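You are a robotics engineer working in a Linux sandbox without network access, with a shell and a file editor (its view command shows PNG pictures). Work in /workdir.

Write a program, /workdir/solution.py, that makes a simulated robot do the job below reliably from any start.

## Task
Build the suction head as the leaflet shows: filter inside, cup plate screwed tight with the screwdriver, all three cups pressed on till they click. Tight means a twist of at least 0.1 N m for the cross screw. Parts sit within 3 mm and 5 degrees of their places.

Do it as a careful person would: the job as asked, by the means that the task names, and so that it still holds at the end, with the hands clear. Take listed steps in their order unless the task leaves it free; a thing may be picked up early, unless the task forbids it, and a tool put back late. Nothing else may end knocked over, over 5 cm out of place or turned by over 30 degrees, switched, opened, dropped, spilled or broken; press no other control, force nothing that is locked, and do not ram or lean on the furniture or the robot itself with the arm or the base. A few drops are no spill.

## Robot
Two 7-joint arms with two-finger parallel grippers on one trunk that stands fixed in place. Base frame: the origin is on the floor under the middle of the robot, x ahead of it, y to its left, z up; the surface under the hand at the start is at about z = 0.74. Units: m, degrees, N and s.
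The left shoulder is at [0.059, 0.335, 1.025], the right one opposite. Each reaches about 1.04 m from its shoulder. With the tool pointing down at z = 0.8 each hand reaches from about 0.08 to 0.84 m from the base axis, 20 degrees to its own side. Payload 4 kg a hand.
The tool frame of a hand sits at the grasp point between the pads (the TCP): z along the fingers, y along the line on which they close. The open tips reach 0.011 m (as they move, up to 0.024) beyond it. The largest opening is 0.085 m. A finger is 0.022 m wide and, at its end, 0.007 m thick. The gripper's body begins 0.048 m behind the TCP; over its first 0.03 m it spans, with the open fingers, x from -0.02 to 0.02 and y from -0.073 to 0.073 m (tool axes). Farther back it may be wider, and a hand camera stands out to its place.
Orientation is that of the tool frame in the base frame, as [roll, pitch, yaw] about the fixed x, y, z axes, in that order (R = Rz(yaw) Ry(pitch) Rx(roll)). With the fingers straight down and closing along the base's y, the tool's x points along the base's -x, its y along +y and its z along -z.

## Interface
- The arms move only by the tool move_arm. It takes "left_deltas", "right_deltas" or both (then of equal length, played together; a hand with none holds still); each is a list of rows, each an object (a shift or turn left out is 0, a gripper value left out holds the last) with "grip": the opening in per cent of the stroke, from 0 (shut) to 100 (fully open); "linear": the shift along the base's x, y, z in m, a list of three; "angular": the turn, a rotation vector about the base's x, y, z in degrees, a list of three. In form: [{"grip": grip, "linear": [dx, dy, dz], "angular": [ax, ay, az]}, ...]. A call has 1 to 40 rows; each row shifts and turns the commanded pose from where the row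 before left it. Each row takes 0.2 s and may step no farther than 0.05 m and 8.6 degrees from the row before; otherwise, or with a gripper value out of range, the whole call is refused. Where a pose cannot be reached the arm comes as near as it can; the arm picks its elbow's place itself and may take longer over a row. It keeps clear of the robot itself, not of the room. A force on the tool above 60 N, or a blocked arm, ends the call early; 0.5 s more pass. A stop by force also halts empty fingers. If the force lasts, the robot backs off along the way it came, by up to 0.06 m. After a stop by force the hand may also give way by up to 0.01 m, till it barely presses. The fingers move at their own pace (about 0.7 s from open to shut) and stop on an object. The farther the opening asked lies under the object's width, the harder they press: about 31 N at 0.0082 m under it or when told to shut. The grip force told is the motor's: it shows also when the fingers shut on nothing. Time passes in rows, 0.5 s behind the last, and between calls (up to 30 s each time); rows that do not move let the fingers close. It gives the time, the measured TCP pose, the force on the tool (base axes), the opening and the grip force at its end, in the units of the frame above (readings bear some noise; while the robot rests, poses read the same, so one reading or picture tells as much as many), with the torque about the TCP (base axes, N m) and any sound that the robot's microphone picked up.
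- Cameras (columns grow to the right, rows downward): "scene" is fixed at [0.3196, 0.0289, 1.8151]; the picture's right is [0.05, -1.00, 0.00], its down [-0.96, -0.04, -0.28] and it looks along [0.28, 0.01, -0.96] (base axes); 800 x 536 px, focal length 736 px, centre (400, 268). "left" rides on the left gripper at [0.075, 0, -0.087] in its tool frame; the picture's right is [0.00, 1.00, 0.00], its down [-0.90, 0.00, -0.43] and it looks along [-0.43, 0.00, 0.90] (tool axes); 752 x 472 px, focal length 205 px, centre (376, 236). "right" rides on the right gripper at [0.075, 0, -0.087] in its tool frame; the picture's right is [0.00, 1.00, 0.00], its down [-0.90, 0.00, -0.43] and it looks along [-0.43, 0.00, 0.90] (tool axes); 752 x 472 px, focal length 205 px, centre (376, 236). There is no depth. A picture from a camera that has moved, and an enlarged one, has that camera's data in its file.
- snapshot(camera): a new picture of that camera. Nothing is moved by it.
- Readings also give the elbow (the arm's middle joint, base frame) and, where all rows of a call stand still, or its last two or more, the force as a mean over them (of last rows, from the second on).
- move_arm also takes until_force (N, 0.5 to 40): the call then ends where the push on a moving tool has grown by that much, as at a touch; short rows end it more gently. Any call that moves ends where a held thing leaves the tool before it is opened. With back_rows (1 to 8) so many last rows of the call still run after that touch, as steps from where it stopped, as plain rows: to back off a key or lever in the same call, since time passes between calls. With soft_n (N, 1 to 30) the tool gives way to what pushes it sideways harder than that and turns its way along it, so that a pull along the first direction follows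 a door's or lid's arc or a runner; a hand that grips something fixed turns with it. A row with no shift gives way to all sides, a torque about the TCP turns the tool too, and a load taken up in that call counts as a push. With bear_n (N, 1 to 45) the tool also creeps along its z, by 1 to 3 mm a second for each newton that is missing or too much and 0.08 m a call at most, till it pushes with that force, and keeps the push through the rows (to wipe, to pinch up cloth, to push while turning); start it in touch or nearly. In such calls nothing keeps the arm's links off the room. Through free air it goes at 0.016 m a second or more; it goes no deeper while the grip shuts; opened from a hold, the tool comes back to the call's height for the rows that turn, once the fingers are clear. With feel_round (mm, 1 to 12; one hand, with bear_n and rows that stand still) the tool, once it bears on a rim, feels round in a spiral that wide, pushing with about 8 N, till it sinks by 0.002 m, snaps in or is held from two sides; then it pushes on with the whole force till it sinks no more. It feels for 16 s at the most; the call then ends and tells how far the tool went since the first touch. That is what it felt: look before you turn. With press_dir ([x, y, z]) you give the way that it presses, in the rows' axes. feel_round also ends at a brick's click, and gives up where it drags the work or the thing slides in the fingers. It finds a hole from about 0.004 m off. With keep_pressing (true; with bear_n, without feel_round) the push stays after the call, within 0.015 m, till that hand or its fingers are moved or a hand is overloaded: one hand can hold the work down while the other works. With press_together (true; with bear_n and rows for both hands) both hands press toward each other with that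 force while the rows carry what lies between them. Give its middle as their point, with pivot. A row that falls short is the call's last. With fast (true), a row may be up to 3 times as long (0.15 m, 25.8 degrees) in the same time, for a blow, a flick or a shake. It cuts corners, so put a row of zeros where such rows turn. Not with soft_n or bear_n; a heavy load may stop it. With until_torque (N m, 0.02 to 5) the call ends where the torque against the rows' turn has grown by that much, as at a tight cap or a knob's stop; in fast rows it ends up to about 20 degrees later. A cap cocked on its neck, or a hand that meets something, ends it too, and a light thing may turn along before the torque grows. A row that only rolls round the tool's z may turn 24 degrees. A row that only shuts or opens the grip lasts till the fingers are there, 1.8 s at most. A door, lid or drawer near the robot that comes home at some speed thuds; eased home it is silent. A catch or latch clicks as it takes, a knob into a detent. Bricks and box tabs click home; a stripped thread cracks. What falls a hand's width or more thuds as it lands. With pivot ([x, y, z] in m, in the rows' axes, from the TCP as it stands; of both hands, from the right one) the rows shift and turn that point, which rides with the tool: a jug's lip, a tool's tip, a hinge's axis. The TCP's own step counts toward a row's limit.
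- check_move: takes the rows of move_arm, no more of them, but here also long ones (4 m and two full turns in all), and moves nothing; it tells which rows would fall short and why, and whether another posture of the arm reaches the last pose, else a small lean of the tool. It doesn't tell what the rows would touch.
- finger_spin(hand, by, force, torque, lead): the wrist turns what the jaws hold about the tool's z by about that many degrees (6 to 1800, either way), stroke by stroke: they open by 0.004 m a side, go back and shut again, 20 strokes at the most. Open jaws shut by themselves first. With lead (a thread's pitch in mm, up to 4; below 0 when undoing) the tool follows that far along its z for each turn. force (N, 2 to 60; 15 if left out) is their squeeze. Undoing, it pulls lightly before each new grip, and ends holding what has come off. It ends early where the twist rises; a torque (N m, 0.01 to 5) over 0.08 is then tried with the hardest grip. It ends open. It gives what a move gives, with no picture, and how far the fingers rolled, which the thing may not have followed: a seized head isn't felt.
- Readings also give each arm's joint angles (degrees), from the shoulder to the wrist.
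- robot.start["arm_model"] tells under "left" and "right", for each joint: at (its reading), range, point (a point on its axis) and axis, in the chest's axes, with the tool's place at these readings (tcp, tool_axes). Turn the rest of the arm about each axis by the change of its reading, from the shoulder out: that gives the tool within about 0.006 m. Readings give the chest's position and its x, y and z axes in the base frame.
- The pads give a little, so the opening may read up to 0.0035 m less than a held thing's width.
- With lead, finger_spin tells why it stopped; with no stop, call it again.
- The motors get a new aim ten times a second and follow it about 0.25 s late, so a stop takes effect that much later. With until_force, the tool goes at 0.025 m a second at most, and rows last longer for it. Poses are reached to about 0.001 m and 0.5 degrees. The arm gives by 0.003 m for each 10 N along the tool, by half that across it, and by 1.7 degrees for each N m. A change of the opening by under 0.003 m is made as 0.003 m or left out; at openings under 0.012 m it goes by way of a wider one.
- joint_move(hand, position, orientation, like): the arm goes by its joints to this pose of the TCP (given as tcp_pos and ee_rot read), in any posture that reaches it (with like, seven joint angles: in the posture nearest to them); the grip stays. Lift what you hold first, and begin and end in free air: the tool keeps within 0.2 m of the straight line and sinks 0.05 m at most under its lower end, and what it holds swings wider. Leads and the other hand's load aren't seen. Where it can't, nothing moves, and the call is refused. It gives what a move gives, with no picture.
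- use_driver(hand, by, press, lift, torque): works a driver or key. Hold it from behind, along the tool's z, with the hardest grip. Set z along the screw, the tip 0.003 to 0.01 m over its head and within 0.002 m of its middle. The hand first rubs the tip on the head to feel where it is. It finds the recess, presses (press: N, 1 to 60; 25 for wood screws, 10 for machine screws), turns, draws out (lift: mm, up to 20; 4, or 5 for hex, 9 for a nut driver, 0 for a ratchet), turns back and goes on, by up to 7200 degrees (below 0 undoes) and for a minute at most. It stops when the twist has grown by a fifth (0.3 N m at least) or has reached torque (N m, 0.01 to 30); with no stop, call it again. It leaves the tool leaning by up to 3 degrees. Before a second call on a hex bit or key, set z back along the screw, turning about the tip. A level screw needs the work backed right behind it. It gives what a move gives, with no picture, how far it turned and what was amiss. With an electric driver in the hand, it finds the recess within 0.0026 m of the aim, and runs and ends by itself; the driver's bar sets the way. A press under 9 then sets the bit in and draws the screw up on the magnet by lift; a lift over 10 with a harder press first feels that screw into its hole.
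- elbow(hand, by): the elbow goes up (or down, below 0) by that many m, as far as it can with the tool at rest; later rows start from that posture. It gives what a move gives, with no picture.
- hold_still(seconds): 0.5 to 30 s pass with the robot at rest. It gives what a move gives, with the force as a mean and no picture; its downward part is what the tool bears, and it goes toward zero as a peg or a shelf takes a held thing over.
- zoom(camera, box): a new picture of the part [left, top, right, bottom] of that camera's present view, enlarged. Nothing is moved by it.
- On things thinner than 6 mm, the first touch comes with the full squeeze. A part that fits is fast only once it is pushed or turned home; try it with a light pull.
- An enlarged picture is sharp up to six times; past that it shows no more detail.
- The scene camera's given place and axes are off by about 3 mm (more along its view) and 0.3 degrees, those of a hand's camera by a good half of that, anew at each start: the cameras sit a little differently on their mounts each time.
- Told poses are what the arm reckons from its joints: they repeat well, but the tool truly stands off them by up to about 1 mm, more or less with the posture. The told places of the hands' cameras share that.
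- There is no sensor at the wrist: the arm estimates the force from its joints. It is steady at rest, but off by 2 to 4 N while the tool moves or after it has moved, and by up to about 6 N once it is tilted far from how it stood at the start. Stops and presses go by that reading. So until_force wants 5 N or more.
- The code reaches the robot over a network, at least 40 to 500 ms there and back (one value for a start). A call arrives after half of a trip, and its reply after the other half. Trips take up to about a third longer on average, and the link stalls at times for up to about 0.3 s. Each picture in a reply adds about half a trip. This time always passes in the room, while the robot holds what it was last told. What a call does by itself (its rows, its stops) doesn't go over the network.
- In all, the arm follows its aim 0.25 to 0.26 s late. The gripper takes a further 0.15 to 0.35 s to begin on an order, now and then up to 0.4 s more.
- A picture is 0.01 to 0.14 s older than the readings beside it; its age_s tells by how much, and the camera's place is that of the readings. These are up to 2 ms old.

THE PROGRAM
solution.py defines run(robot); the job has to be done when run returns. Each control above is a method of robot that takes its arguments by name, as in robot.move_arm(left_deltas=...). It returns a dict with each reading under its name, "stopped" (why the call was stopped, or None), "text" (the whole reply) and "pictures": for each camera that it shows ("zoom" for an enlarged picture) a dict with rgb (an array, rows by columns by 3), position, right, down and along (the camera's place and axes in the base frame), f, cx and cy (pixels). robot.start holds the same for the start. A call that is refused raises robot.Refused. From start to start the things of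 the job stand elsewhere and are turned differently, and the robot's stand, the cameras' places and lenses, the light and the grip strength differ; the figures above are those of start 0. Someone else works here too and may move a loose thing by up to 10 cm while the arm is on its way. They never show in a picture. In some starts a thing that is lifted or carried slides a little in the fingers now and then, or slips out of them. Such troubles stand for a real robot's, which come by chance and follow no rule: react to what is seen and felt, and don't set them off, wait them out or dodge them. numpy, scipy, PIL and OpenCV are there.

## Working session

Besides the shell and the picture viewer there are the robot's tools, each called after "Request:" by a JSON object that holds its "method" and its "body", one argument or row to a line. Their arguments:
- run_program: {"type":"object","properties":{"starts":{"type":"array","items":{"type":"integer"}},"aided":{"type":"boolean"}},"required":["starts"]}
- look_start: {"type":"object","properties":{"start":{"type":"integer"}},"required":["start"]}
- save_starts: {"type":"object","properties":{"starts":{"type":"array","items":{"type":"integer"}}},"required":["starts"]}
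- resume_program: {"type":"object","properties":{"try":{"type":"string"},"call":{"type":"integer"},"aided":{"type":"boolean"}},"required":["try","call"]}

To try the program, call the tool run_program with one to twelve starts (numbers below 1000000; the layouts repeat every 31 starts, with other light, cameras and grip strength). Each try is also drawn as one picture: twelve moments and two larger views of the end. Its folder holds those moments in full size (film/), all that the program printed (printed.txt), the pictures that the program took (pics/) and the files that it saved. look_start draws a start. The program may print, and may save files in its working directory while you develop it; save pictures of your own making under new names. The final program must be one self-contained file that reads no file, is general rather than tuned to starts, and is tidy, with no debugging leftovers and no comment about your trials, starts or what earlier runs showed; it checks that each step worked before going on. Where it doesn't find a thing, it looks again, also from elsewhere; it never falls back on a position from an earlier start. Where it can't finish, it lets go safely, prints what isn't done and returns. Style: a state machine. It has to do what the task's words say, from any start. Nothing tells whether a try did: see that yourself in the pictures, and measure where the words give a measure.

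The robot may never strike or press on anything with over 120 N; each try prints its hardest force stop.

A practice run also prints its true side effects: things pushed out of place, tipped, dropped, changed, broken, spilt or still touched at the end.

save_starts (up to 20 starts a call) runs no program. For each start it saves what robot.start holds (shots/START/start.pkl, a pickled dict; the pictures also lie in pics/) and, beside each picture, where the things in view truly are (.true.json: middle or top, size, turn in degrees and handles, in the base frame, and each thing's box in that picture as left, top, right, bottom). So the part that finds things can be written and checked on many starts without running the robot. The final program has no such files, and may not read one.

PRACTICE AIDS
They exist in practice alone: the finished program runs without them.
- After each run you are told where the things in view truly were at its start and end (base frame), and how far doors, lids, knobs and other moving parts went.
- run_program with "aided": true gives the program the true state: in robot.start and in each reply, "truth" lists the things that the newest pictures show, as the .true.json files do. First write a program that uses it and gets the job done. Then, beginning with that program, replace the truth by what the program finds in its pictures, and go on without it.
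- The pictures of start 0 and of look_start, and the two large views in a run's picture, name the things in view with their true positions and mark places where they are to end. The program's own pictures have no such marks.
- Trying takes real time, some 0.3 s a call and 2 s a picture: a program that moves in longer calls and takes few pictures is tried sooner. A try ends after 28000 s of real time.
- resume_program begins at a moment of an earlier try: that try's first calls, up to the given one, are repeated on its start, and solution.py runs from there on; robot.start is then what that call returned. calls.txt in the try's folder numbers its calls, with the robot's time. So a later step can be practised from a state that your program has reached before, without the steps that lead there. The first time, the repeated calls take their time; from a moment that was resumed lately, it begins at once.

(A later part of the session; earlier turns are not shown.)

Request:
{"method": "run_program", "body": {
  "starts": [335,336,311,313,315,317,319,321,323,325,327,329]
}}

```text
start 335: the program ran to its end; ended at 2059 s after 1080 calls; force stops 0; side effects: none; picture: runs/072_start335/film.png
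truly, at the start (base frame, m): air filter middle [0.709, 0.221, 0.759], turned 21.0 degrees; cup plate middle [0.484, 0.46, 0.755], turned 155.0 degrees; cross screw middle [0.531, 0.065, 0.744], turned 107.0 degrees; suction cup middle [0.606, -0.127, 0.758], turned 47.0 degrees; suction cup middle [0.728, -0.04, 0.758], turned -56.0 degrees; suction cup middle [0.687, 0.139, 0.758], turned -71.0 degrees; cross screwdriver middle [0.502, -0.083, 0.755], turned -82.0 degrees
truly, at the end (base frame, m): air filter middle [0.6, 0.19, 0.81], turned 142.0 degrees; cup plate middle [0.585, 0.191, 0.83], turned -90.0 degrees; suction cup middle [0.542, 0.191, 0.846], turned -22.0 degrees; suction cup middle [0.629, 0.14, 0.846], turned -60.0 degrees; suction cup middle [0.629, 0.24, 0.846], turned 84.0 degrees; short divider middle [0.465, -0.885, 0.769], turned -90.0 degrees; short divider middle [0.515, -0.885, 0.769], turned -90.0 degrees
stand_screw: the screw is not where it was
press_cup: there is no way to take the cup
The suction head is built.

start 336: the program ran to its end; ended at 1999 s after 992 calls; force stops 0; side effects: none; picture: runs/072_start336/film.png
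truly, at the start (base frame, m): air filter middle [0.597, 0.034, 0.759], turned 38.0 degrees; cup plate middle [0.648, 0.413, 0.755], turned -63.0 degrees; cross screw middle [0.722, 0.089, 0.744], turned -31.0 degrees; cross screw middle [0.793, -0.078, 0.744], turned 8.0 degrees; suction cup middle [0.686, 0.082, 0.758], turned 65.0 degrees; suction cup middle [0.524, 0.06, 0.758], turned -21.0 degrees; suction cup middle [0.722, -0.209, 0.758], turned 117.0 degrees; cross screwdriver middle [0.526, -0.112, 0.755], turned -74.0 degrees; leaflet middle [0.88, 0.181, 0.873], turned -85.0 degrees
truly, at the end (base frame, m): air filter middle [0.6, 0.141, 0.81], turned 128.0 degrees; cup plate middle [0.585, 0.14, 0.83], turned -90.0 degrees; cross screw middle [0.6, 0.175, 0.818], turned 84.0 degrees; cross screw middle [0.6, 0.105, 0.818], turned -147.0 degrees; suction cup middle [0.629, 0.09, 0.846], turned -125.0 degrees; suction cup middle [0.629, 0.19, 0.846], turned 82.0 degrees; suction cup middle [0.542, 0.141, 0.846], turned -179.0 degrees
seat_plate: the plate is not where it was
The suction head is built.

start 311: the program ran to its end; ended at 1814 s after 924 calls; force stops 0; side effects: none; picture: runs/072_start311/film.png
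truly, at the start (base frame, m): air filter middle [0.511, 0.243, 0.759], turned -11.0 degrees; cup plate middle [0.561, 0.505, 0.755], turned 178.0 degrees; cross screw middle [0.634, 0.25, 0.744], turned -30.0 degrees; cross screw middle [0.911, -0.092, 0.744], turned 107.0 degrees; suction cup middle [0.729, 0.111, 0.758], turned -76.0 degrees; suction cup middle [0.771, 0.047, 0.758], turned -75.0 degrees; suction cup middle [0.575, 0.045, 0.758], turned 27.0 degrees
truly, at the end (base frame, m): air filter middle [0.65, 0.14, 0.81], turned 96.0 degrees; cup plate middle [0.635, 0.14, 0.83], turned -90.0 degrees; cross screw middle [0.65, 0.175, 0.818], turned 89.0 degrees; suction cup middle [0.592, 0.14, 0.846], turned -36.0 degrees; suction cup middle [0.679, 0.09, 0.846], turned -140.0 degrees; suction cup middle [0.679, 0.19, 0.846], turned 118.0 degrees
The suction head is built.

start 313: the program ran to its end; ended at 3708 s after 3307 calls; force stops 1, the hardest at 60 N; side effects: none; picture: runs/072_start313/film.png
truly, at the start (base frame, m): air filter middle [0.772, 0.293, 0.759], turned 48.0 degrees; cup plate middle [0.628, 0.445, 0.755], turned 131.0 degrees; cross screw middle [0.758, -0.256, 0.744], turned -113.0 degrees; cross screw middle [0.674, 0.021, 0.744], turned 75.0 degrees; suction cup middle [0.655, -0.232, 0.758], turned -112.0 degrees; suction cup middle [0.498, 0.16, 0.758], turned -53.0 degrees; suction cup middle [0.772, -0.203, 0.758], turned 158.0 degrees; cross screwdriver middle [0.543, -0.021, 0.755], turned -102.0 degrees
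truly, at the end (base frame, m): cup plate middle [0.635, 0.14, 0.83], turned -90.0 degrees; cross screw middle [0.65, 0.175, 0.824], turned 90.0 degrees; cross screw middle [0.531, 0.028, 0.744], turned 66.0 degrees; suction cup middle [0.655, -0.232, 0.758], turned -112.0 degrees; suction cup middle [0.498, 0.16, 0.758], turned -53.0 degrees; suction cup middle [0.772, -0.203, 0.758], turned 158.0 degrees
stand_screw: the screw slipped out of the right hand
stand_screw: the screw slipped out of the left hand
stand_screw: the fingers did not close on the screw
stand_screw: the screw is not where it was
stand_screw: no screw is to be seen
stand_screw: the screw is not where it was
stand_screw: the screw is not where it was
stand_screw: no screw is to be seen
stand_screw: the screw is not where it was
stand_screw: no screw is to be seen
stand_screw: the screw is not where it was
stand_screw: no screw is to be seen
stand_screw: the screw is not where it was
stand_screw: no screw is to be seen
stand_screw: the screw is not where it was
stand_screw: no screw is to be seen
stand_screw: the screw is not where it was
stand_screw: no screw is to be seen
stand_screw: the screw is not where it was
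stand_screw: the screw is not where it was
stand_screw: no screw is to be seen
stand_screw: the screw is not where it was
stand_screw: no screw is to be seen
Not done: 1 x screw not in place.
Not done: 3 x cup not in place.
Not done: 2 x screw not tight.

start 315: the program ran to its end; ended at 2148 s after 1118 calls; force stops 0; side effects: none; picture: runs/072_start315/film.png
truly, at the start (base frame, m): air filter middle [0.714, 0.265, 0.759], turned -138.0 degrees; cup plate middle [0.684, 0.53, 0.755], turned -91.0 degrees; cross screw middle [0.533, -0.074, 0.744], turned 120.0 degrees; cross screw middle [0.733, 0.123, 0.744], turned 154.0 degrees; suction cup middle [0.747, -0.019, 0.758], turned -118.0 degrees; suction cup middle [0.677, 0.12, 0.758], turned 30.0 degrees; suction cup middle [0.715, -0.132, 0.758], turned -43.0 degrees; cross screwdriver middle [0.396, 0.013, 0.755], turned -96.0 degrees
truly, at the end (base frame, m): air filter middle [0.6, 0.19, 0.81], turned -48.0 degrees; cup plate middle [0.585, 0.19, 0.83], turned -90.0 degrees; cross screw middle [0.6, 0.225, 0.818], turned 79.0 degrees; cross screw middle [0.6, 0.155, 0.818], turned -99.0 degrees; suction cup middle [0.629, 0.14, 0.846], turned 116.0 degrees; suction cup middle [0.629, 0.24, 0.846], turned -161.0 degrees; suction cup middle [0.542, 0.191, 0.846], turned -122.0 degrees; short divider middle [0.465, -0.885, 0.769], turned -90.0 degrees; short divider middle [0.515, -0.885, 0.769], turned -90.0 degrees
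take_driver: the screwdriver is not where it was
take_driver: the screwdriver is not where it was
take_driver: the screwdriver is not where it was
take_driver: the screwdriver is not where it was
take_driver: the screwdriver is not where it was
take_driver: the screwdriver is not where it was
The suction head is built.

start 317: the program ran to its end; ended at 1781 s after 951 calls; force stops 0; side effects: none; picture: runs/072_start317/film.png
truly, at the start (base frame, m): air filter middle [0.741, 0.11, 0.759], turned -128.0 degrees; cup plate middle [0.663, 0.331, 0.755], turned -134.0 degrees; cross screw middle [0.831, -0.282, 0.744], turned -63.0 degrees; cross screw middle [0.768, -0.181, 0.744], turned 140.0 degrees; suction cup middle [0.665, -0.038, 0.758], turned -143.0 degrees; suction cup middle [0.676, -0.281, 0.758], turned 154.0 degrees; suction cup middle [0.689, -0.167, 0.77], turned -178.0 degrees; cross screwdriver middle [0.446, -0.095, 0.755], turned -72.0 degrees
truly, at the end (base frame, m): air filter middle [0.65, 0.091, 0.81], turned 52.0 degrees; cup plate middle [0.635, 0.09, 0.83], turned -90.0 degrees; cross screw middle [0.65, 0.055, 0.818], turned -129.0 degrees; cross screw middle [0.65, 0.125, 0.818], turned 100.0 degrees; suction cup middle [0.679, 0.14, 0.846], turned -166.0 degrees; suction cup middle [0.592, 0.09, 0.846], turned 69.0 degrees; suction cup middle [0.679, 0.04, 0.846], turned 107.0 degrees
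seat_plate: the plate slipped out of the left hand
The suction head is built.

start 319: the program ran to its end; ended at 1705 s after 881 calls; force stops 0; side effects: none; picture: runs/072_start319/film.png
truly, at the start (base frame, m): air filter middle [0.478, 0.146, 0.759], turned -89.0 degrees; cup plate middle [0.641, 0.266, 0.755], turned 142.0 degrees; cross screw middle [0.483, 0.03, 0.744], turned -11.0 degrees; cross screw middle [0.649, -0.061, 0.744], turned -74.0 degrees; suction cup middle [0.639, -0.114, 0.77], turned 58.0 degrees; suction cup middle [0.704, -0.033, 0.758], turned -18.0 degrees; suction cup middle [0.721, -0.155, 0.758], turned -84.0 degrees; cross screwdriver middle [0.387, -0.095, 0.755], turned -123.0 degrees; leaflet middle [0.875, 0.134, 0.873], turned -85.0 degrees
truly, at the end (base frame, m): air filter middle [0.6, 0.041, 0.81], turned -166.0 degrees; cup plate middle [0.585, 0.041, 0.83], turned -91.0 degrees; cross screw middle [0.6, 0.075, 0.818], turned 77.0 degrees; cross screw middle [0.6, 0.005, 0.818], turned -94.0 degrees; suction cup middle [0.542, 0.041, 0.846], turned -13.0 degrees; suction cup middle [0.63, 0.09, 0.846], turned -140.0 degrees; suction cup middle [0.629, -0.01, 0.846], turned -167.0 degrees
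The suction head is built.

start 321: the program ran to its end; ended at 1629 s after 897 calls; force stops 0; side effects: none; picture: runs/072_start321/film.png
truly, at the start (base frame, m): air filter middle [0.511, 0.041, 0.759], turned -17.0 degrees; cup plate middle [0.585, 0.333, 0.755], turned -112.0 degrees; cross screw middle [0.684, -0.295, 0.744], turned 154.0 degrees; cross screw middle [0.763, 0.098, 0.744], turned -57.0 degrees; suction cup middle [0.74, 0.182, 0.758], turned 56.0 degrees; suction cup middle [0.567, 0.185, 0.756], turned -2.0 degrees; suction cup middle [0.58, -0.065, 0.758], turned -89.0 degrees; cross screwdriver middle [0.466, -0.14, 0.755], turned -112.0 degrees
truly, at the end (base frame, m): air filter middle [0.6, 0.09, 0.81], turned -69.0 degrees; cup plate middle [0.585, 0.09, 0.83], turned -91.0 degrees; cross screw middle [0.6, 0.055, 0.818], turned -117.0 degrees; cross screw middle [0.6, 0.125, 0.818], turned 116.0 degrees; suction cup middle [0.629, 0.04, 0.846], turned 115.0 degrees; suction cup middle [0.542, 0.091, 0.846], turned -77.0 degrees; suction cup middle [0.63, 0.14, 0.846], turned -1.0 degrees
insert_filter: the filter is not where it was
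The suction head is built.

start 323: the program ran to its end; ended at 1898 s after 1009 calls; force stops 0; side effects: none; picture: runs/072_start323/film.png
truly, at the start (base frame, m): air filter middle [0.538, 0.141, 0.759], turned 57.0 degrees; cup plate middle [0.727, 0.461, 0.755], turned -16.0 degrees; cross screw middle [0.742, 0.052, 0.744], turned -111.0 degrees; cross screw middle [0.627, 0.015, 0.744], turned 96.0 degrees; suction cup middle [0.702, 0.233, 0.758], turned 125.0 degrees; suction cup middle [0.76, 0.098, 0.758], turned -95.0 degrees; suction cup middle [0.664, -0.082, 0.77], turned -144.0 degrees; cross screwdriver middle [0.518, -0.1, 0.755], turned -87.0 degrees
truly, at the end (base frame, m): air filter middle [0.65, 0.14, 0.81], turned 74.0 degrees; cup plate middle [0.635, 0.14, 0.83], turned -90.0 degrees; cross screw middle [0.65, 0.175, 0.818], turned 51.0 degrees; cross screw middle [0.65, 0.105, 0.818], turned -110.0 degrees; suction cup middle [0.679, 0.09, 0.846], turned 9.0 degrees; suction cup middle [0.679, 0.19, 0.846], turned -158.0 degrees; suction cup middle [0.592, 0.141, 0.846], turned 124.0 degrees
clear_round_housing: the cup is not where it was
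seat_plate: the plate slipped out of the left hand
return_driver: the screwdriver slipped out of the right hand
The suction head is built.

start 325: the program ran to its end; ended at 2002 s after 1011 calls; force stops 0; side effects: none; picture: runs/072_start325/film.png
truly, at the start (base frame, m): air filter middle [0.564, 0.124, 0.759], turned -11.0 degrees; cup plate middle [0.558, 0.292, 0.755], turned 120.0 degrees; cross screw middle [0.706, 0.167, 0.744], turned -72.0 degrees; cross screw middle [0.657, 0.147, 0.744], turned -81.0 degrees; suction cup middle [0.529, -0.051, 0.758], turned 58.0 degrees; suction cup middle [0.767, -0.268, 0.756], turned -88.0 degrees; suction cup middle [0.609, -0.153, 0.756], turned -98.0 degrees; cross screwdriver middle [0.531, -0.22, 0.755], turned -74.0 degrees
truly, at the end (base frame, m): air filter middle [0.65, 0.04, 0.81], turned -66.0 degrees; cup plate middle [0.635, 0.04, 0.83], turned -90.0 degrees; cross screw middle [0.65, 0.005, 0.818], turned -135.0 degrees; cross screw middle [0.65, 0.075, 0.818], turned 64.0 degrees; suction cup middle [0.679, 0.09, 0.846], turned 144.0 degrees; suction cup middle [0.592, 0.04, 0.846], turned -34.0 degrees; suction cup middle [0.679, -0.011, 0.846], turned 110.0 degrees
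insert_filter: the filter is not where it was
press_cup: the cup slipped out of the right hand
The suction head is built.

start 327: the program ran to its end; ended at 1914 s after 1031 calls; force stops 0; side effects: none; picture: runs/072_start327/film.png
truly, at the start (base frame, m): air filter middle [0.694, 0.11, 0.759], turned -130.0 degrees; cup plate middle [0.721, 0.413, 0.755], turned 39.0 degrees; cross screw middle [0.656, 0.207, 0.744], turned 128.0 degrees; suction cup middle [0.728, 0.002, 0.758], turned -112.0 degrees; suction cup middle [0.567, 0.003, 0.758], turned 127.0 degrees; suction cup middle [0.682, -0.121, 0.77], turned -105.0 degrees; cross screwdriver middle [0.474, -0.157, 0.755], turned -120.0 degrees
truly, at the end (base frame, m): air filter middle [0.6, 0.09, 0.81], turned -150.0 degrees; cup plate middle [0.585, 0.091, 0.83], turned -91.0 degrees; cross screw middle [0.6, 0.055, 0.818], turned 60.0 degrees; cross screw middle [0.6, 0.125, 0.818], turned 92.0 degrees; suction cup middle [0.63, 0.14, 0.846], turned 146.0 degrees; suction cup middle [0.542, 0.091, 0.846], turned -32.0 degrees; suction cup middle [0.629, 0.04, 0.846], turned 177.0 degrees
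seat_plate: the plate is not where it was
stand_screw: the screw slipped out of the left hand
The suction head is built.

start 329: the program ran to its end; ended at 3074 s after 1667 calls; force stops 0; side effects: none; picture: runs/072_start329/film.png
truly, at the start (base frame, m): air filter middle [0.566, 0.301, 0.759], turned 124.0 degrees; cup plate middle [0.439, 0.336, 0.755], turned 165.0 degrees; cross screw middle [0.716, 0.045, 0.744], turned -25.0 degrees; cross screw middle [0.502, 0.204, 0.744], turned 116.0 degrees; suction cup middle [0.698, 0.287, 0.758], turned -128.0 degrees; suction cup middle [0.641, -0.029, 0.77], turned 100.0 degrees; suction cup middle [0.665, -0.185, 0.758], turned 33.0 degrees; cross screwdriver middle [0.401, 0.064, 0.755], turned -104.0 degrees
truly, at the end (base frame, m): cup plate middle [0.585, 0.19, 0.83], turned -91.0 degrees; cross screw middle [0.6, 0.155, 0.824], turned -32.0 degrees; cross screw middle [0.6, 0.225, 0.824], turned -63.0 degrees; suction cup middle [0.698, 0.287, 0.758], turned -128.0 degrees; suction cup middle [0.641, -0.029, 0.77], turned 100.0 degrees; suction cup middle [0.665, -0.185, 0.758], turned 33.0 degrees; short divider middle [0.515, -0.885, 0.769], turned -90.0 degrees
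stand_screw: the screw slipped out of the left hand
stand_screw: the screw slipped out of the left hand
stand_screw: the screw slipped out of the left hand
take_driver: the screwdriver slipped out of the right hand
take_driver: no screwdriver is to be seen
take_driver: no screwdriver is to be seen
take_driver: no screwdriver is to be seen
take_driver: no screwdriver is to be seen
take_driver: no screwdriver is to be seen
take_driver: no screwdriver is to be seen
take_driver: no screwdriver is to be seen
take_driver: no screwdriver is to be seen
take_driver: no screwdriver is to be seen
take_driver: no screwdriver is to be seen
take_driver: no screwdriver is to be seen
take_driver: no screwdriver is to be seen
take_driver: no screwdriver is to be seen
take_driver: no screwdriver is to be seen
take_driver: no screwdriver is to be seen
take_driver: no screwdriver is to be seen
take_driver: no screwdriver is to be seen
take_driver: no screwdriver is to be seen
take_driver: no screwdriver is to be seen
take_driver: no screwdriver is to be seen
take_driver: no screwdriver is to be seen
take_driver: no screwdriver is to be seen
take_driver: no screwdriver is to be seen
Not done: 3 x cup not in place.
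Not done: 2 x screw not tight.
```

View /workdir/runs/072_start313/film.png

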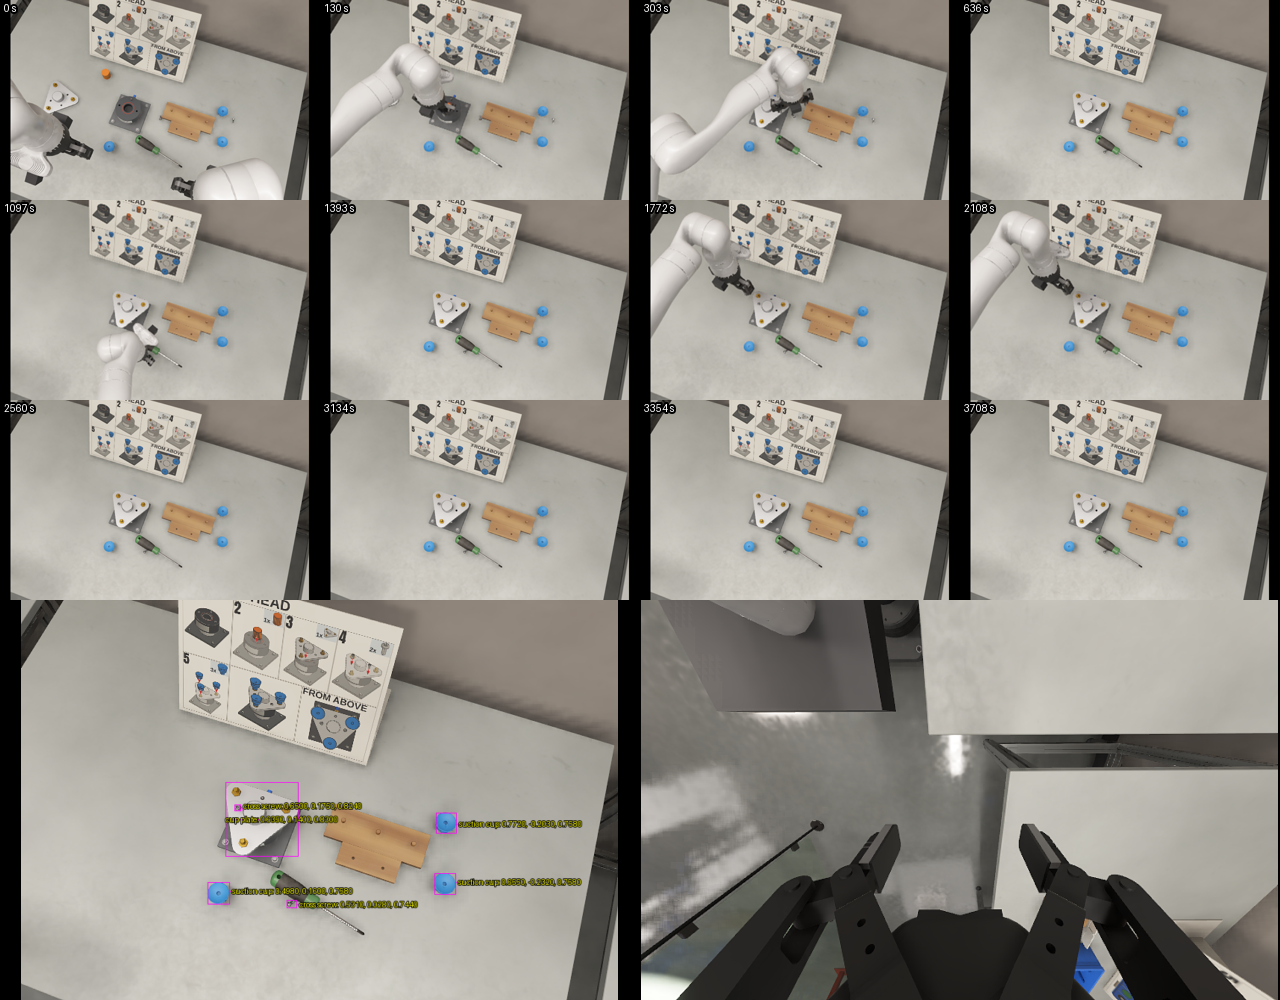

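View /workdir/runs/072_start329/film.png

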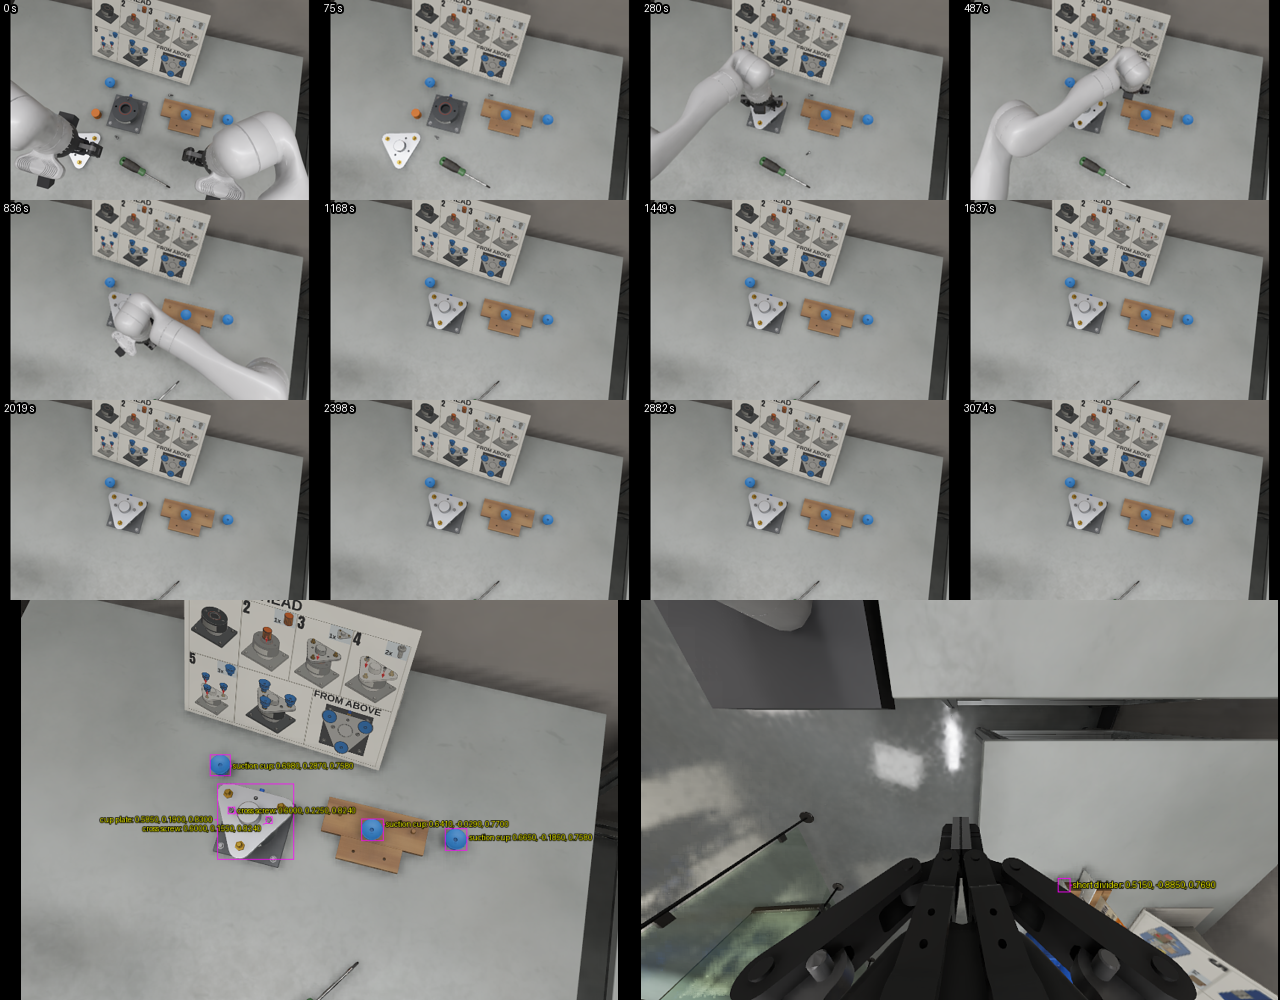

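```bash
cd /workdir && cat src/40_bench.py
```

```text
# -------------------------------------------------------------------- the bench

class Relief:
    """Maps of what stands on the table, and of the roofs under which a hand may creep."""
    CORNER, CELL, SHAPE = np.array([0.05, -0.7]), 0.001, (1100, 1500)
    MARGINS, SKY = (0.001, 0.003, 0.006, 0.012), 2.0

    def __init__(self, standing, roofs):
        ground = [(solid, solid[:, 2].max() - TABLE) for solid in standing]
        self.layers = {"ground": ground, "top": ground + [(solid, solid[:, 2].max() - TABLE) for solid in roofs],
                       "roof": [(solid, self.SKY - solid[:, 2].min()) for solid in roofs]}
        self.maps = {}

    def cells(self, points):
        return ((points[..., :2] - self.CORNER) / self.CELL).round().astype(np.int32)

    def most(self, layer, points, margin):
        """The greatest value of a layer within the margin round each point."""
        if (layer, margin) not in self.maps:
            image = np.zeros(self.SHAPE, np.float32)
            for solid, value in sorted(self.layers[layer], key=lambda entry: entry[1]):
                cv2.fillConvexPoly(image, cv2.convexHull(self.cells(solid)[:, ::-1].copy()), float(max(0, value)))
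            self.maps[layer, margin] = cv2.dilate(image, disc(margin / self.CELL))
        cells = np.clip(self.cells(points), 0, np.array(self.SHAPE) - 1)
        return self.maps[layer, margin][cells[..., 0], cells[..., 1]]

    def height(self, points, margin):
        return TABLE + self.most("top", points, margin)

    def free(self, points, margin, creeping):
        """Which of the points keep this margin from all that stands on the table."""
        z = points[..., 2] + 1e-4
        free = z >= self.height(points, margin)
        if creeping:
            ground, roof = TABLE + self.most("ground", points, margin), self.SKY - self.most("roof", points, margin)
            free |= (z >= ground) & (z < roof - margin)
        return free

    def roofed(self, points, margin):
        """Those of the points that lie lower than the housing's top and within the margin of a roof."""
        low = points[points[:, 2] < TABLE + HOUSING_TOP - margin]
        return low[self.most("roof", low, margin) > 0]

    def lift(self, points, clearance):
        """How far the points have to rise to clear all that stands near them."""
        return float((self.height(points, self.MARGINS[-1]) + clearance - points[:, 2]).max())

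    def share(self, thing, eye):
        """The share of a thing that can be seen from the eye."""
        points = np.vstack(thing.solids)[::5]
        rays = points + np.arange(0.006, 0.15, 0.002)[:, None, None] * unit(eye - points)
        return float(np.mean(self.free(rays, self.MARGINS[0], True).all(axis=0)))

    def room(self, points, creeping=False):
        """The widest of the margins that all the points keep."""
        kept = itertools.takewhile(lambda margin: self.free(points, margin, creeping).all(), self.MARGINS)
        return max(kept, default=0.0)


def best_place(view, tint, marks, gaps, z, xs, ys, yaws):
    """The level pose at which the marks show this tint and the gaps do not, and how well."""
    image, best = np.clip(view.tint(tint), 0, 0.8), (pose(), -1.0)
    grid = np.stack([*np.meshgrid(xs, ys), np.full((len(ys), len(xs)), z)], axis=-1)

    def mean_at(points):
        pixels = [view.project(grid + p).astype(np.float32) for p in points]
        return np.mean([cv2.remap(image, uv[..., 0], uv[..., 1], cv2.INTER_LINEAR) for uv in pixels], axis=0)

    for yaw in yaws:
        match = mean_at(marks @ turn(Z, yaw).T) - mean_at(gaps @ turn(Z, yaw).T)
        if match.max() > best[1]:
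            best = pose(grid[np.unravel_index(match.argmax(), match.shape)], turn(Z, yaw)), float(match.max())
    return best


def likely_poses(views, tint, marks, around, reach, doubt, face_up):
    """Of many random poses near a point, those at which the marks show this tint most in all the pictures."""
    R = Rotation.random(int(8e7 * reach ** 2), 0).as_matrix()
    R = R[R[:, 2, 2] > 0] if face_up else R
    places = around + np.random.default_rng(0).uniform(-reach, reach, (len(R), 3))
    points, votes = marks @ R.transpose(0, 2, 1) + places[:, None], 0
    for view in views:
        image, scale = np.clip(view.tint(tint), 0, 1), view.scale(around)
        image = smooth(image, 0.6 * doubt * scale) - smooth(image, 2.5 * doubt * scale)
        pixels = np.clip(view.project(points), 0, view.size - 1).astype(int)
        votes = votes + image[pixels[..., 1], pixels[..., 0]].mean(axis=1)
    return [pose(places[i], R[i]) for i in np.argsort(-votes)[:200]]


def onto_roughness(screw, view, reach):
    """The screw, slid level to where it covers the most roughness; that amount is its quality."""
    scale, inside = view.scale(screw.middle), view.cover(screw.solids).astype(np.uint8)
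    if not inside.any():
        return Thing(SCREW, screw.pose, 0.0)
    (u, v, width, height), r = cv2.boundingRect(inside), int(reach * scale)
    image = np.pad(view.shade("rough"), r)[v:v + height + 2 * r, u:u + width + 2 * r] - np.float32(0.45)
    sums = cv2.matchTemplate(image, np.float32(inside[v:v + height, u:u + width]), cv2.TM_CCORR)
    _, most, _, pixel = cv2.minMaxLoc(sums)
    there = view.at_height(view.project(screw.middle) + pixel - r, screw.middle[2])
    return Thing(SCREW, shifted(screw.pose, there - screw.middle), most / (6e-5 * scale ** 2))


def contrast(screw, view, bare):
    """How much rougher a screw's pixels are than those round them; it counts less in front of known things."""
    image, scale, inside = view.shade("rough"), view.scale(screw.middle), view.cover(screw.solids)
    if not inside.any():
        return 0.0
    around = grown(inside, 0.006 * scale) & ~grown(inside, 0.0015 * scale)
    return float(image[inside].mean() - image[around].mean()) * min(1.0, 0.5 + bare[inside].mean())


def is_propped(direction):
    return abs(angle(direction, Z) - 90) > 10


def driver_guesses(view, collar, end):
    """The middles and directions of a screwdriver, level or propped up, with its green ends seen at these points."""
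    for slope in (0, *range(-45, -10, 6), *range(15, 76, 6)):
        heights = apply(DRIVER.leaning(TABLE * Z, 0, slope), GREEN_ENDS)[:, 2]
        a, b = (view.at_height(view.project(point), z) for point, z in zip((collar, end), heights))
        if abs(np.linalg.norm(b - a) - 0.079) < (0.008 if slope else 0.022) and is_propped(b - a) == bool(slope):
            yield a - 0.012 * unit(b - a), b - a


def ranked(things, before):
    """Fitted things, the best first; in doubt a thing rests level, and lies or stands as it was seen before."""
    def merit(thing):
        as_before = before is not None and abs(before.axis[2] - thing.axis[2]) < 0.5
        return thing.quality + 0.08 * as_before - 0.1 * (thing.kind is DRIVER and is_propped(thing.axis))

    return sorted(things, key=merit, reverse=True)


def find_housing(view):
    """The pose of the housing's top, known by its red seal and its holes."""
    T, match = best_place(view, "red", ring(0.0222, 0, n=16), np.vstack([ring(r, 0, n=8) for r in (0.015, 0.029)]),
                          TABLE + HOUSING_TOP, np.arange(0.35, 0.8, 0.0015), np.arange(-0.35, 0.45, 0.0015), [0])
    if match < 0.15:
        raise Setback("the housing is not to be seen")
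    return fit([view], [("red", SEAL), ("dark", TAPPED_HOLES)], T, (0.002, 0.002, 0), (0, 0, 2), rounds=5)[0]


def find_leaflet(view):
    T, match = best_place(view, "blue", LEAFLET_PRINT, LEAFLET_PRINT + 0.025 * Y, TABLE,
                          np.arange(0.7, 1.1, 0.004), np.arange(-0.4, 0.55, 0.004), np.arange(-24, 25, 3))
    if match < 0.3:
        raise Setback("the leaflet is not to be seen")
    return T


class Bench:
    """What is known of the work place: the fixtures, the head so far, and the loose things."""
    LEAST_QUALITY = {AIR_FILTER: 0.45, CUP_PLATE: 0.45, SCREW: 0.37, SUCTION_CUP: 0.45, DRIVER: 0.35}

    def __init__(self, housing, leaflet):
        self.housing, self.leaflet = housing, leaflet
        self.mounted, self.loose, self.misses = [], [], []

    def all(self, kind):
        return [thing for thing in self.loose if thing.kind is kind]

    def built_in(self, kind):
        return [thing for thing in self.mounted if thing.kind is kind]

    def unseen(self, kind):
        return kind.count - len(self.built_in(kind)) - len(self.all(kind))

    def forget(self, thing):
        self.loose = [other for other in self.loose if other is not thing]

    def note(self, thing):
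        """Lists a thing that fits its picture, in place of one at its spot or else of the one seen longest ago."""
        if thing.quality < self.LEAST_QUALITY[thing.kind]:
            return False
        for other in self.all(thing.kind):
            if apart(other.middle, thing.middle) < 0.6 * thing.kind.radius:
                self.forget(other)
        self.loose.append(thing)
        if self.unseen(thing.kind) < 0:
            self.forget(self.all(thing.kind)[0])
        return True

    def seats(self, kind):
        """The poses in which the parts of a kind belong; the screws as they stand before they are driven."""
        places = {AIR_FILTER: [-FILTER_DEPTH * Z], CUP_PLATE: [0 * Z],
                  SCREW: SCREW_HOLES, SUCTION_CUP: NIPPLES + CUP_SEAT * Z}
        return [self.housing @ pose(place) for place in places[kind]]

    def free_seats(self, kind):
        return [seat for seat in self.seats(kind)
                if all(apart(origin(seat), thing.middle) > 0.02 for thing in self.built_in(kind))]

    def fixtures(self):
        return moved(self.housing, BASE_PLATE + BOLTS + POST + RACK + PEGS) + moved(self.leaflet, LEAFLET)

    def head(self):
        return moved(self.housing, HOUSING + INLET) + [s for thing in self.mounted for s in thing.solids]

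    def relief(self, without=None, more_roofs=()):
        loose = [s for thing in self.loose if thing is not without for s in thing.solids]
        return Relief(self.fixtures() + loose, [*self.head(), *more_roofs])

    def tops(self, kind):
        """The solids on which a thing may rest: the low ones, and those of the head."""
        if not self.built_in(CUP_PLATE):
            head = HOUSING
        else:
            head = TRIANGLE + BOSS + [ring(0.002, LOOSE_CUP, c) for c in NIPPLES if kind is SUCTION_CUP]
        return moved(self.housing, BASE_PLATE + RACK), moved(self.housing, head)

    def floors(self, kind, point):
        """The levels on which a thing may rest at this place."""
        def inside(solid):
            return cv2.pointPolygonTest(cv2.convexHull(solid[:, :2].astype(np.float32)), point[:2].tolist(), True)

        low, high = self.tops(kind)
        leeway = 0.002 if kind is SCREW else 0.006
        levels = {round(solid[:, 2].max(), 4) for solid in low + high if inside(solid) > -leeway}
        return levels if any(inside(solid) > leeway for solid in low) else levels | {TABLE}

    def footings(self, kind, view, point):
        """Where a thing may rest that seems to be at this point over the table."""
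        height, pixel = point[2] - TABLE, view.project(point)
        levels = {round(solid[:, 2].max(), 4) for tops in self.tops(kind) for solid in tops} | {TABLE}
        feet = {level: view.at_height(pixel, level + height) - height * Z for level in sorted(levels)}
        return [foot for level, foot in feet.items() if level in self.floors(kind, foot)]

    def on_table(self, point):
        return np.all(np.abs(point - origin(self.housing))[:2] < TABLE_HALF)

    def bare(self, view):
        """The pixels that show the table, the low fixtures or the head's level tops, away from all else."""
        low, high = self.tops(SCREW)
        details = RACK_HOLES + (PLATE_HOLES + PIN_HOLE if self.built_in(CUP_PLATE) else TAPPED_HOLES + SEAL + PIN)
        solids = self.fixtures() + self.head() + moved(raised(self.housing, 1e-4), details) \
            + [s for thing in self.loose if thing.kind is not SCREW for s in thing.solids]
        bare = np.ones(view.size[::-1], bool)
        for solid in sorted(solids, key=lambda s: s[:, 2].max()):
            bare[view.cover([solid])] = any(np.array_equal(solid, top) for top in low)
            if any(np.array_equal(solid, top) for top in high):
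                bare[view.cover([solid[solid[:, 2] > solid[:, 2].max() - 1e-4]])] = True
        return ~grown(~bare | view.cover(view.hidden), 0.0025 * view.table_scale)

    def recognise(self, kind, view, guesses, doubt, before=None):
        """The resting thing that fits the picture best. A guess is a footing and a hint of the direction."""
        if kind is SCREW:
            return self.recognise_screw([view], [foot for foot, _ in guesses], before)
        poses = [before.pose] if before else []
        for foot, hint in guesses:
            if kind in (AIR_FILTER, SUCTION_CUP):
                poses += [kind.standing(foot)] + [kind.lying(foot, a) for a in range(0, 360, 45)]
            if kind is SUCTION_CUP:
                poses.append(kind.upended(foot))
            if kind is CUP_PLATE:
                poses += [kind.standing(foot, bearing(hint) + a) for a in (0, 120, 240)]
            if kind is DRIVER:
                propped = kind.leaning(foot, bearing(hint), 90 - angle(hint, Z))
                poses.append(propped if is_propped(hint) else kind.lying(foot, bearing(hint)))
        twist = 3 if kind in (CUP_PLATE, DRIVER) else 15
        rough = ranked([self.refit(Thing(kind, T), view, doubt, twist, 3, 64) for T in poses], before)
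        best = ranked([self.refit(thing, view, doubt / 2, twist / 3) for thing in rough[:3]], before)[0]
        return best if view.share(np.vstack(best.solids)) > 0.6 else Thing(kind, best.pose, 0.0)

    def recognise_screw(self, views, feet, before=None):
        """The screw near one of the footings that fits the pictures best; from several sides it may be seen to lean."""
        def joined(screws):
            places = np.array([origin(screw.pose) for screw in screws])
            agreement = 0.04 * (len(screws) - 1) - 15 * np.linalg.norm(places.std(axis=0))
            quality = np.mean([screw.quality for screw in screws]) + agreement
            return Thing(SCREW, pose(places.mean(axis=0), screws[0].pose[:3, :3]), quality)

        def rated(screw, view, bare):
            screw = self.refit(onto_roughness(screw, view, 0.002), view, 0.001, 7, 3, 100)
            leans = screw.lies and abs(angle(screw.axis, -Z) - 90 - SCREW.slope) > 1
            floats = all(abs(screw.floor - floor) > 0.002 for floor in self.floors(SCREW, screw.middle))
            shown = min(view.share(np.vstack(screw.solids)), head.share(screw, view.position), 0.5)
            quality = shown * (screw.quality + contrast(screw, view, bare))
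            return Thing(SCREW, screw.pose, quality - (0.02 if leans else 0.08 * floats))

        head, poses = Relief([], self.head()), [before.pose] if before else []
        for foot in feet:
            poses += [SCREW.standing(foot), SCREW.upended(foot)] + [SCREW.lying(foot, a) for a in range(0, 360, 20)]
            if len(views) > 1:
                poses += [SCREW.leaning(foot, a, slope) for a in range(0, 360, 20) for slope in (-50, -25, 45)]
        rough = [joined([onto_roughness(Thing(SCREW, T), view, 0.009) for view in views]) for T in poses]
        likely, grounds = ranked(rough, before)[:6 * len(views)], [(view, self.bare(view)) for view in views]
        return ranked([joined([rated(screw, *ground) for ground in grounds]) for screw in likely], before)[0]

    def recognise_leaning(self, level, views):
        """The thing, tilted any way, that fits pictures from several sides best; level is how it seemed to rest."""
        kind, to_middle = level.kind, pose(level.kind.length / 2 * Z)
        if kind is SCREW:
            floors = set().union(*(self.floors(kind, level.middle + offset) for offset in probing(0.007, 1)))
            return self.recognise_screw(views, [np.append(level.middle[:2], floor) for floor in floors])
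        looks = [(name, moved(inverse(to_middle), solids)) for name, solids in kind.looks]
        tint, marks = looks[0][0], np.array([solid.mean(axis=0) for solid in looks[0][1]])
        if kind is DRIVER:
            tint, marks = "green", apply(inverse(to_middle), GREEN_ENDS)
        doubt, face_up = min(kind.radius / 4, 0.007), kind in (CUP_PLATE, AIR_FILTER)
        leeway = np.array([[doubt] * 3, [min(15, np.degrees(doubt / kind.radius) * 1.5)] * 3])

        def fitted(T, scale, **effort):
            T, quality = fit(views, looks, T, *scale * leeway, **effort)
            return T, quality * min(1.0, 2.5 * np.mean([view.share(apply(T, marks)) for view in views]))

        starts = likely_poses(views, tint, marks, level.middle, min(kind.radius, 0.07), doubt, face_up)
        rough = sorted((fitted(T, 1, rounds=2, tries=64) for T in starts), key=lambda result: -result[1])
        T, quality = max((fitted(T, 0.5, rounds=5) for T, _ in rough[:8]), key=lambda result: result[1])
        return self.settled(Thing(kind, T @ inverse(to_middle), quality))

    def settled(self, thing):
        """Heights are hard to measure: a thing that was fitted as nearly resting level does so."""
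        kind, ends = thing.kind, np.outer([0, thing.kind.length], Z)
        degrees, distance = (14, 0.007) if kind is DRIVER else (3, 0.004)
        for floor in self.floors(kind, thing.middle):
            foot, yaw = np.append(thing.middle[:2], floor), bearing(thing.pose[:3, 0])
            for T in (kind.lying(foot, bearing(thing.axis)), kind.standing(foot, yaw), kind.upended(foot)):
                if angle(T[:3, 2], thing.axis) < degrees and np.abs(apply(T - thing.pose, ends)).max() < distance:
                    return Thing(kind, T, thing.quality)
        return thing

    def refit(self, thing, view, doubt, twist, rounds=4, tries=160):
        """Fits a thing that rests on a level surface anew."""
        kind, looks = thing.kind, thing.kind.looks
        if kind is not CUP_PLATE and not thing.lies:
            return Thing(kind, *fit([view], looks, thing.pose, (doubt, doubt, 0), rounds=rounds, tries=tries))
        to_middle = pose(kind.length / 2 * Z)
        looks = [(name, moved(inverse(to_middle), solids)) for name, solids in looks]
        frame = axes(Z, X if thing.upright else thing.axis)
        T, quality = fit([view], looks, thing.pose @ to_middle, (doubt, doubt, 0),
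                         (0, twist / 2 if kind is SUCTION_CUP else 0, twist), frame, rounds=rounds, tries=tries)
        return Thing(kind, T @ inverse(to_middle), quality)

    def coloured_spots(self, view, passed_over):
        """What may be a filter, plate, cup or screwdriver in a picture: its kind and guesses of its place."""
        known = [s for thing in self.built_in(SUCTION_CUP) + passed_over for s in thing.solids]
        free = ~grown(view.cover(known + view.hidden + moved(self.leaflet, LEAFLET)), 3)

        def spots(mask, height, least, most):
            return [p for p in view.spots(mask & free, TABLE + height, least, most) if self.on_table(p)][:6]

        rack = grown(view.cover(moved(self.housing, RACK + PEGS)), 5)
        warm = view.tint("orange") > np.where(rack, 0.72, 0.3)
        brass = spots((view.tint("brass") > 0.35) & ~rack, 0.015, 0.004, 0.013)
        green = spots(view.tint("green") > 0.3, 0.017, 0.004, 0.03)
        found = [(SUCTION_CUP, [(p, None)]) for p in spots(view.tint("blue") > 0.5, 0.028, 0.009, 0.03)]
        found += [(AIR_FILTER, [(p, None)]) for p in spots(warm, 0.025, 0.011, 0.026)]
        found.append((CUP_PLATE, [((a + b) / 2 + 0.029 * np.cross(Z, unit(b - a)), np.cross(b - a, Z))
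                                  for a, b in itertools.permutations(brass, 2) if 0.07 < apart(a, b) < 0.12]))
        found.append((DRIVER, [g for ends in itertools.permutations(green, 2) for g in driver_guesses(view, *ends)]))
        found = [(kind, [(foot, hint) for point, hint in guesses for foot in self.footings(kind, view, point)])
                 for kind, guesses in found if len(self.built_in(kind)) < kind.count]
        return [(kind, guesses) for kind, guesses in found if guesses]

    def small_marks(self, view):
        """For each rough spot in an enlarged picture, the strongest first: the footings of a screw there."""
        marks = smooth(view.shade("rough") ** 20 * self.bare(view), 0.003 * view.table_scale)
        peaks = np.argwhere((marks == cv2.dilate(marks, disc(0.006 * view.table_scale))) & (marks > 0.03))
        points = [view.at_height((u, v), TABLE + 0.004) for v, u in sorted(peaks, key=lambda p: -marks[p[0], p[1]])]
        return [feet for point in points if self.on_table(point) and (feet := self.footings(SCREW, view, point))]
```

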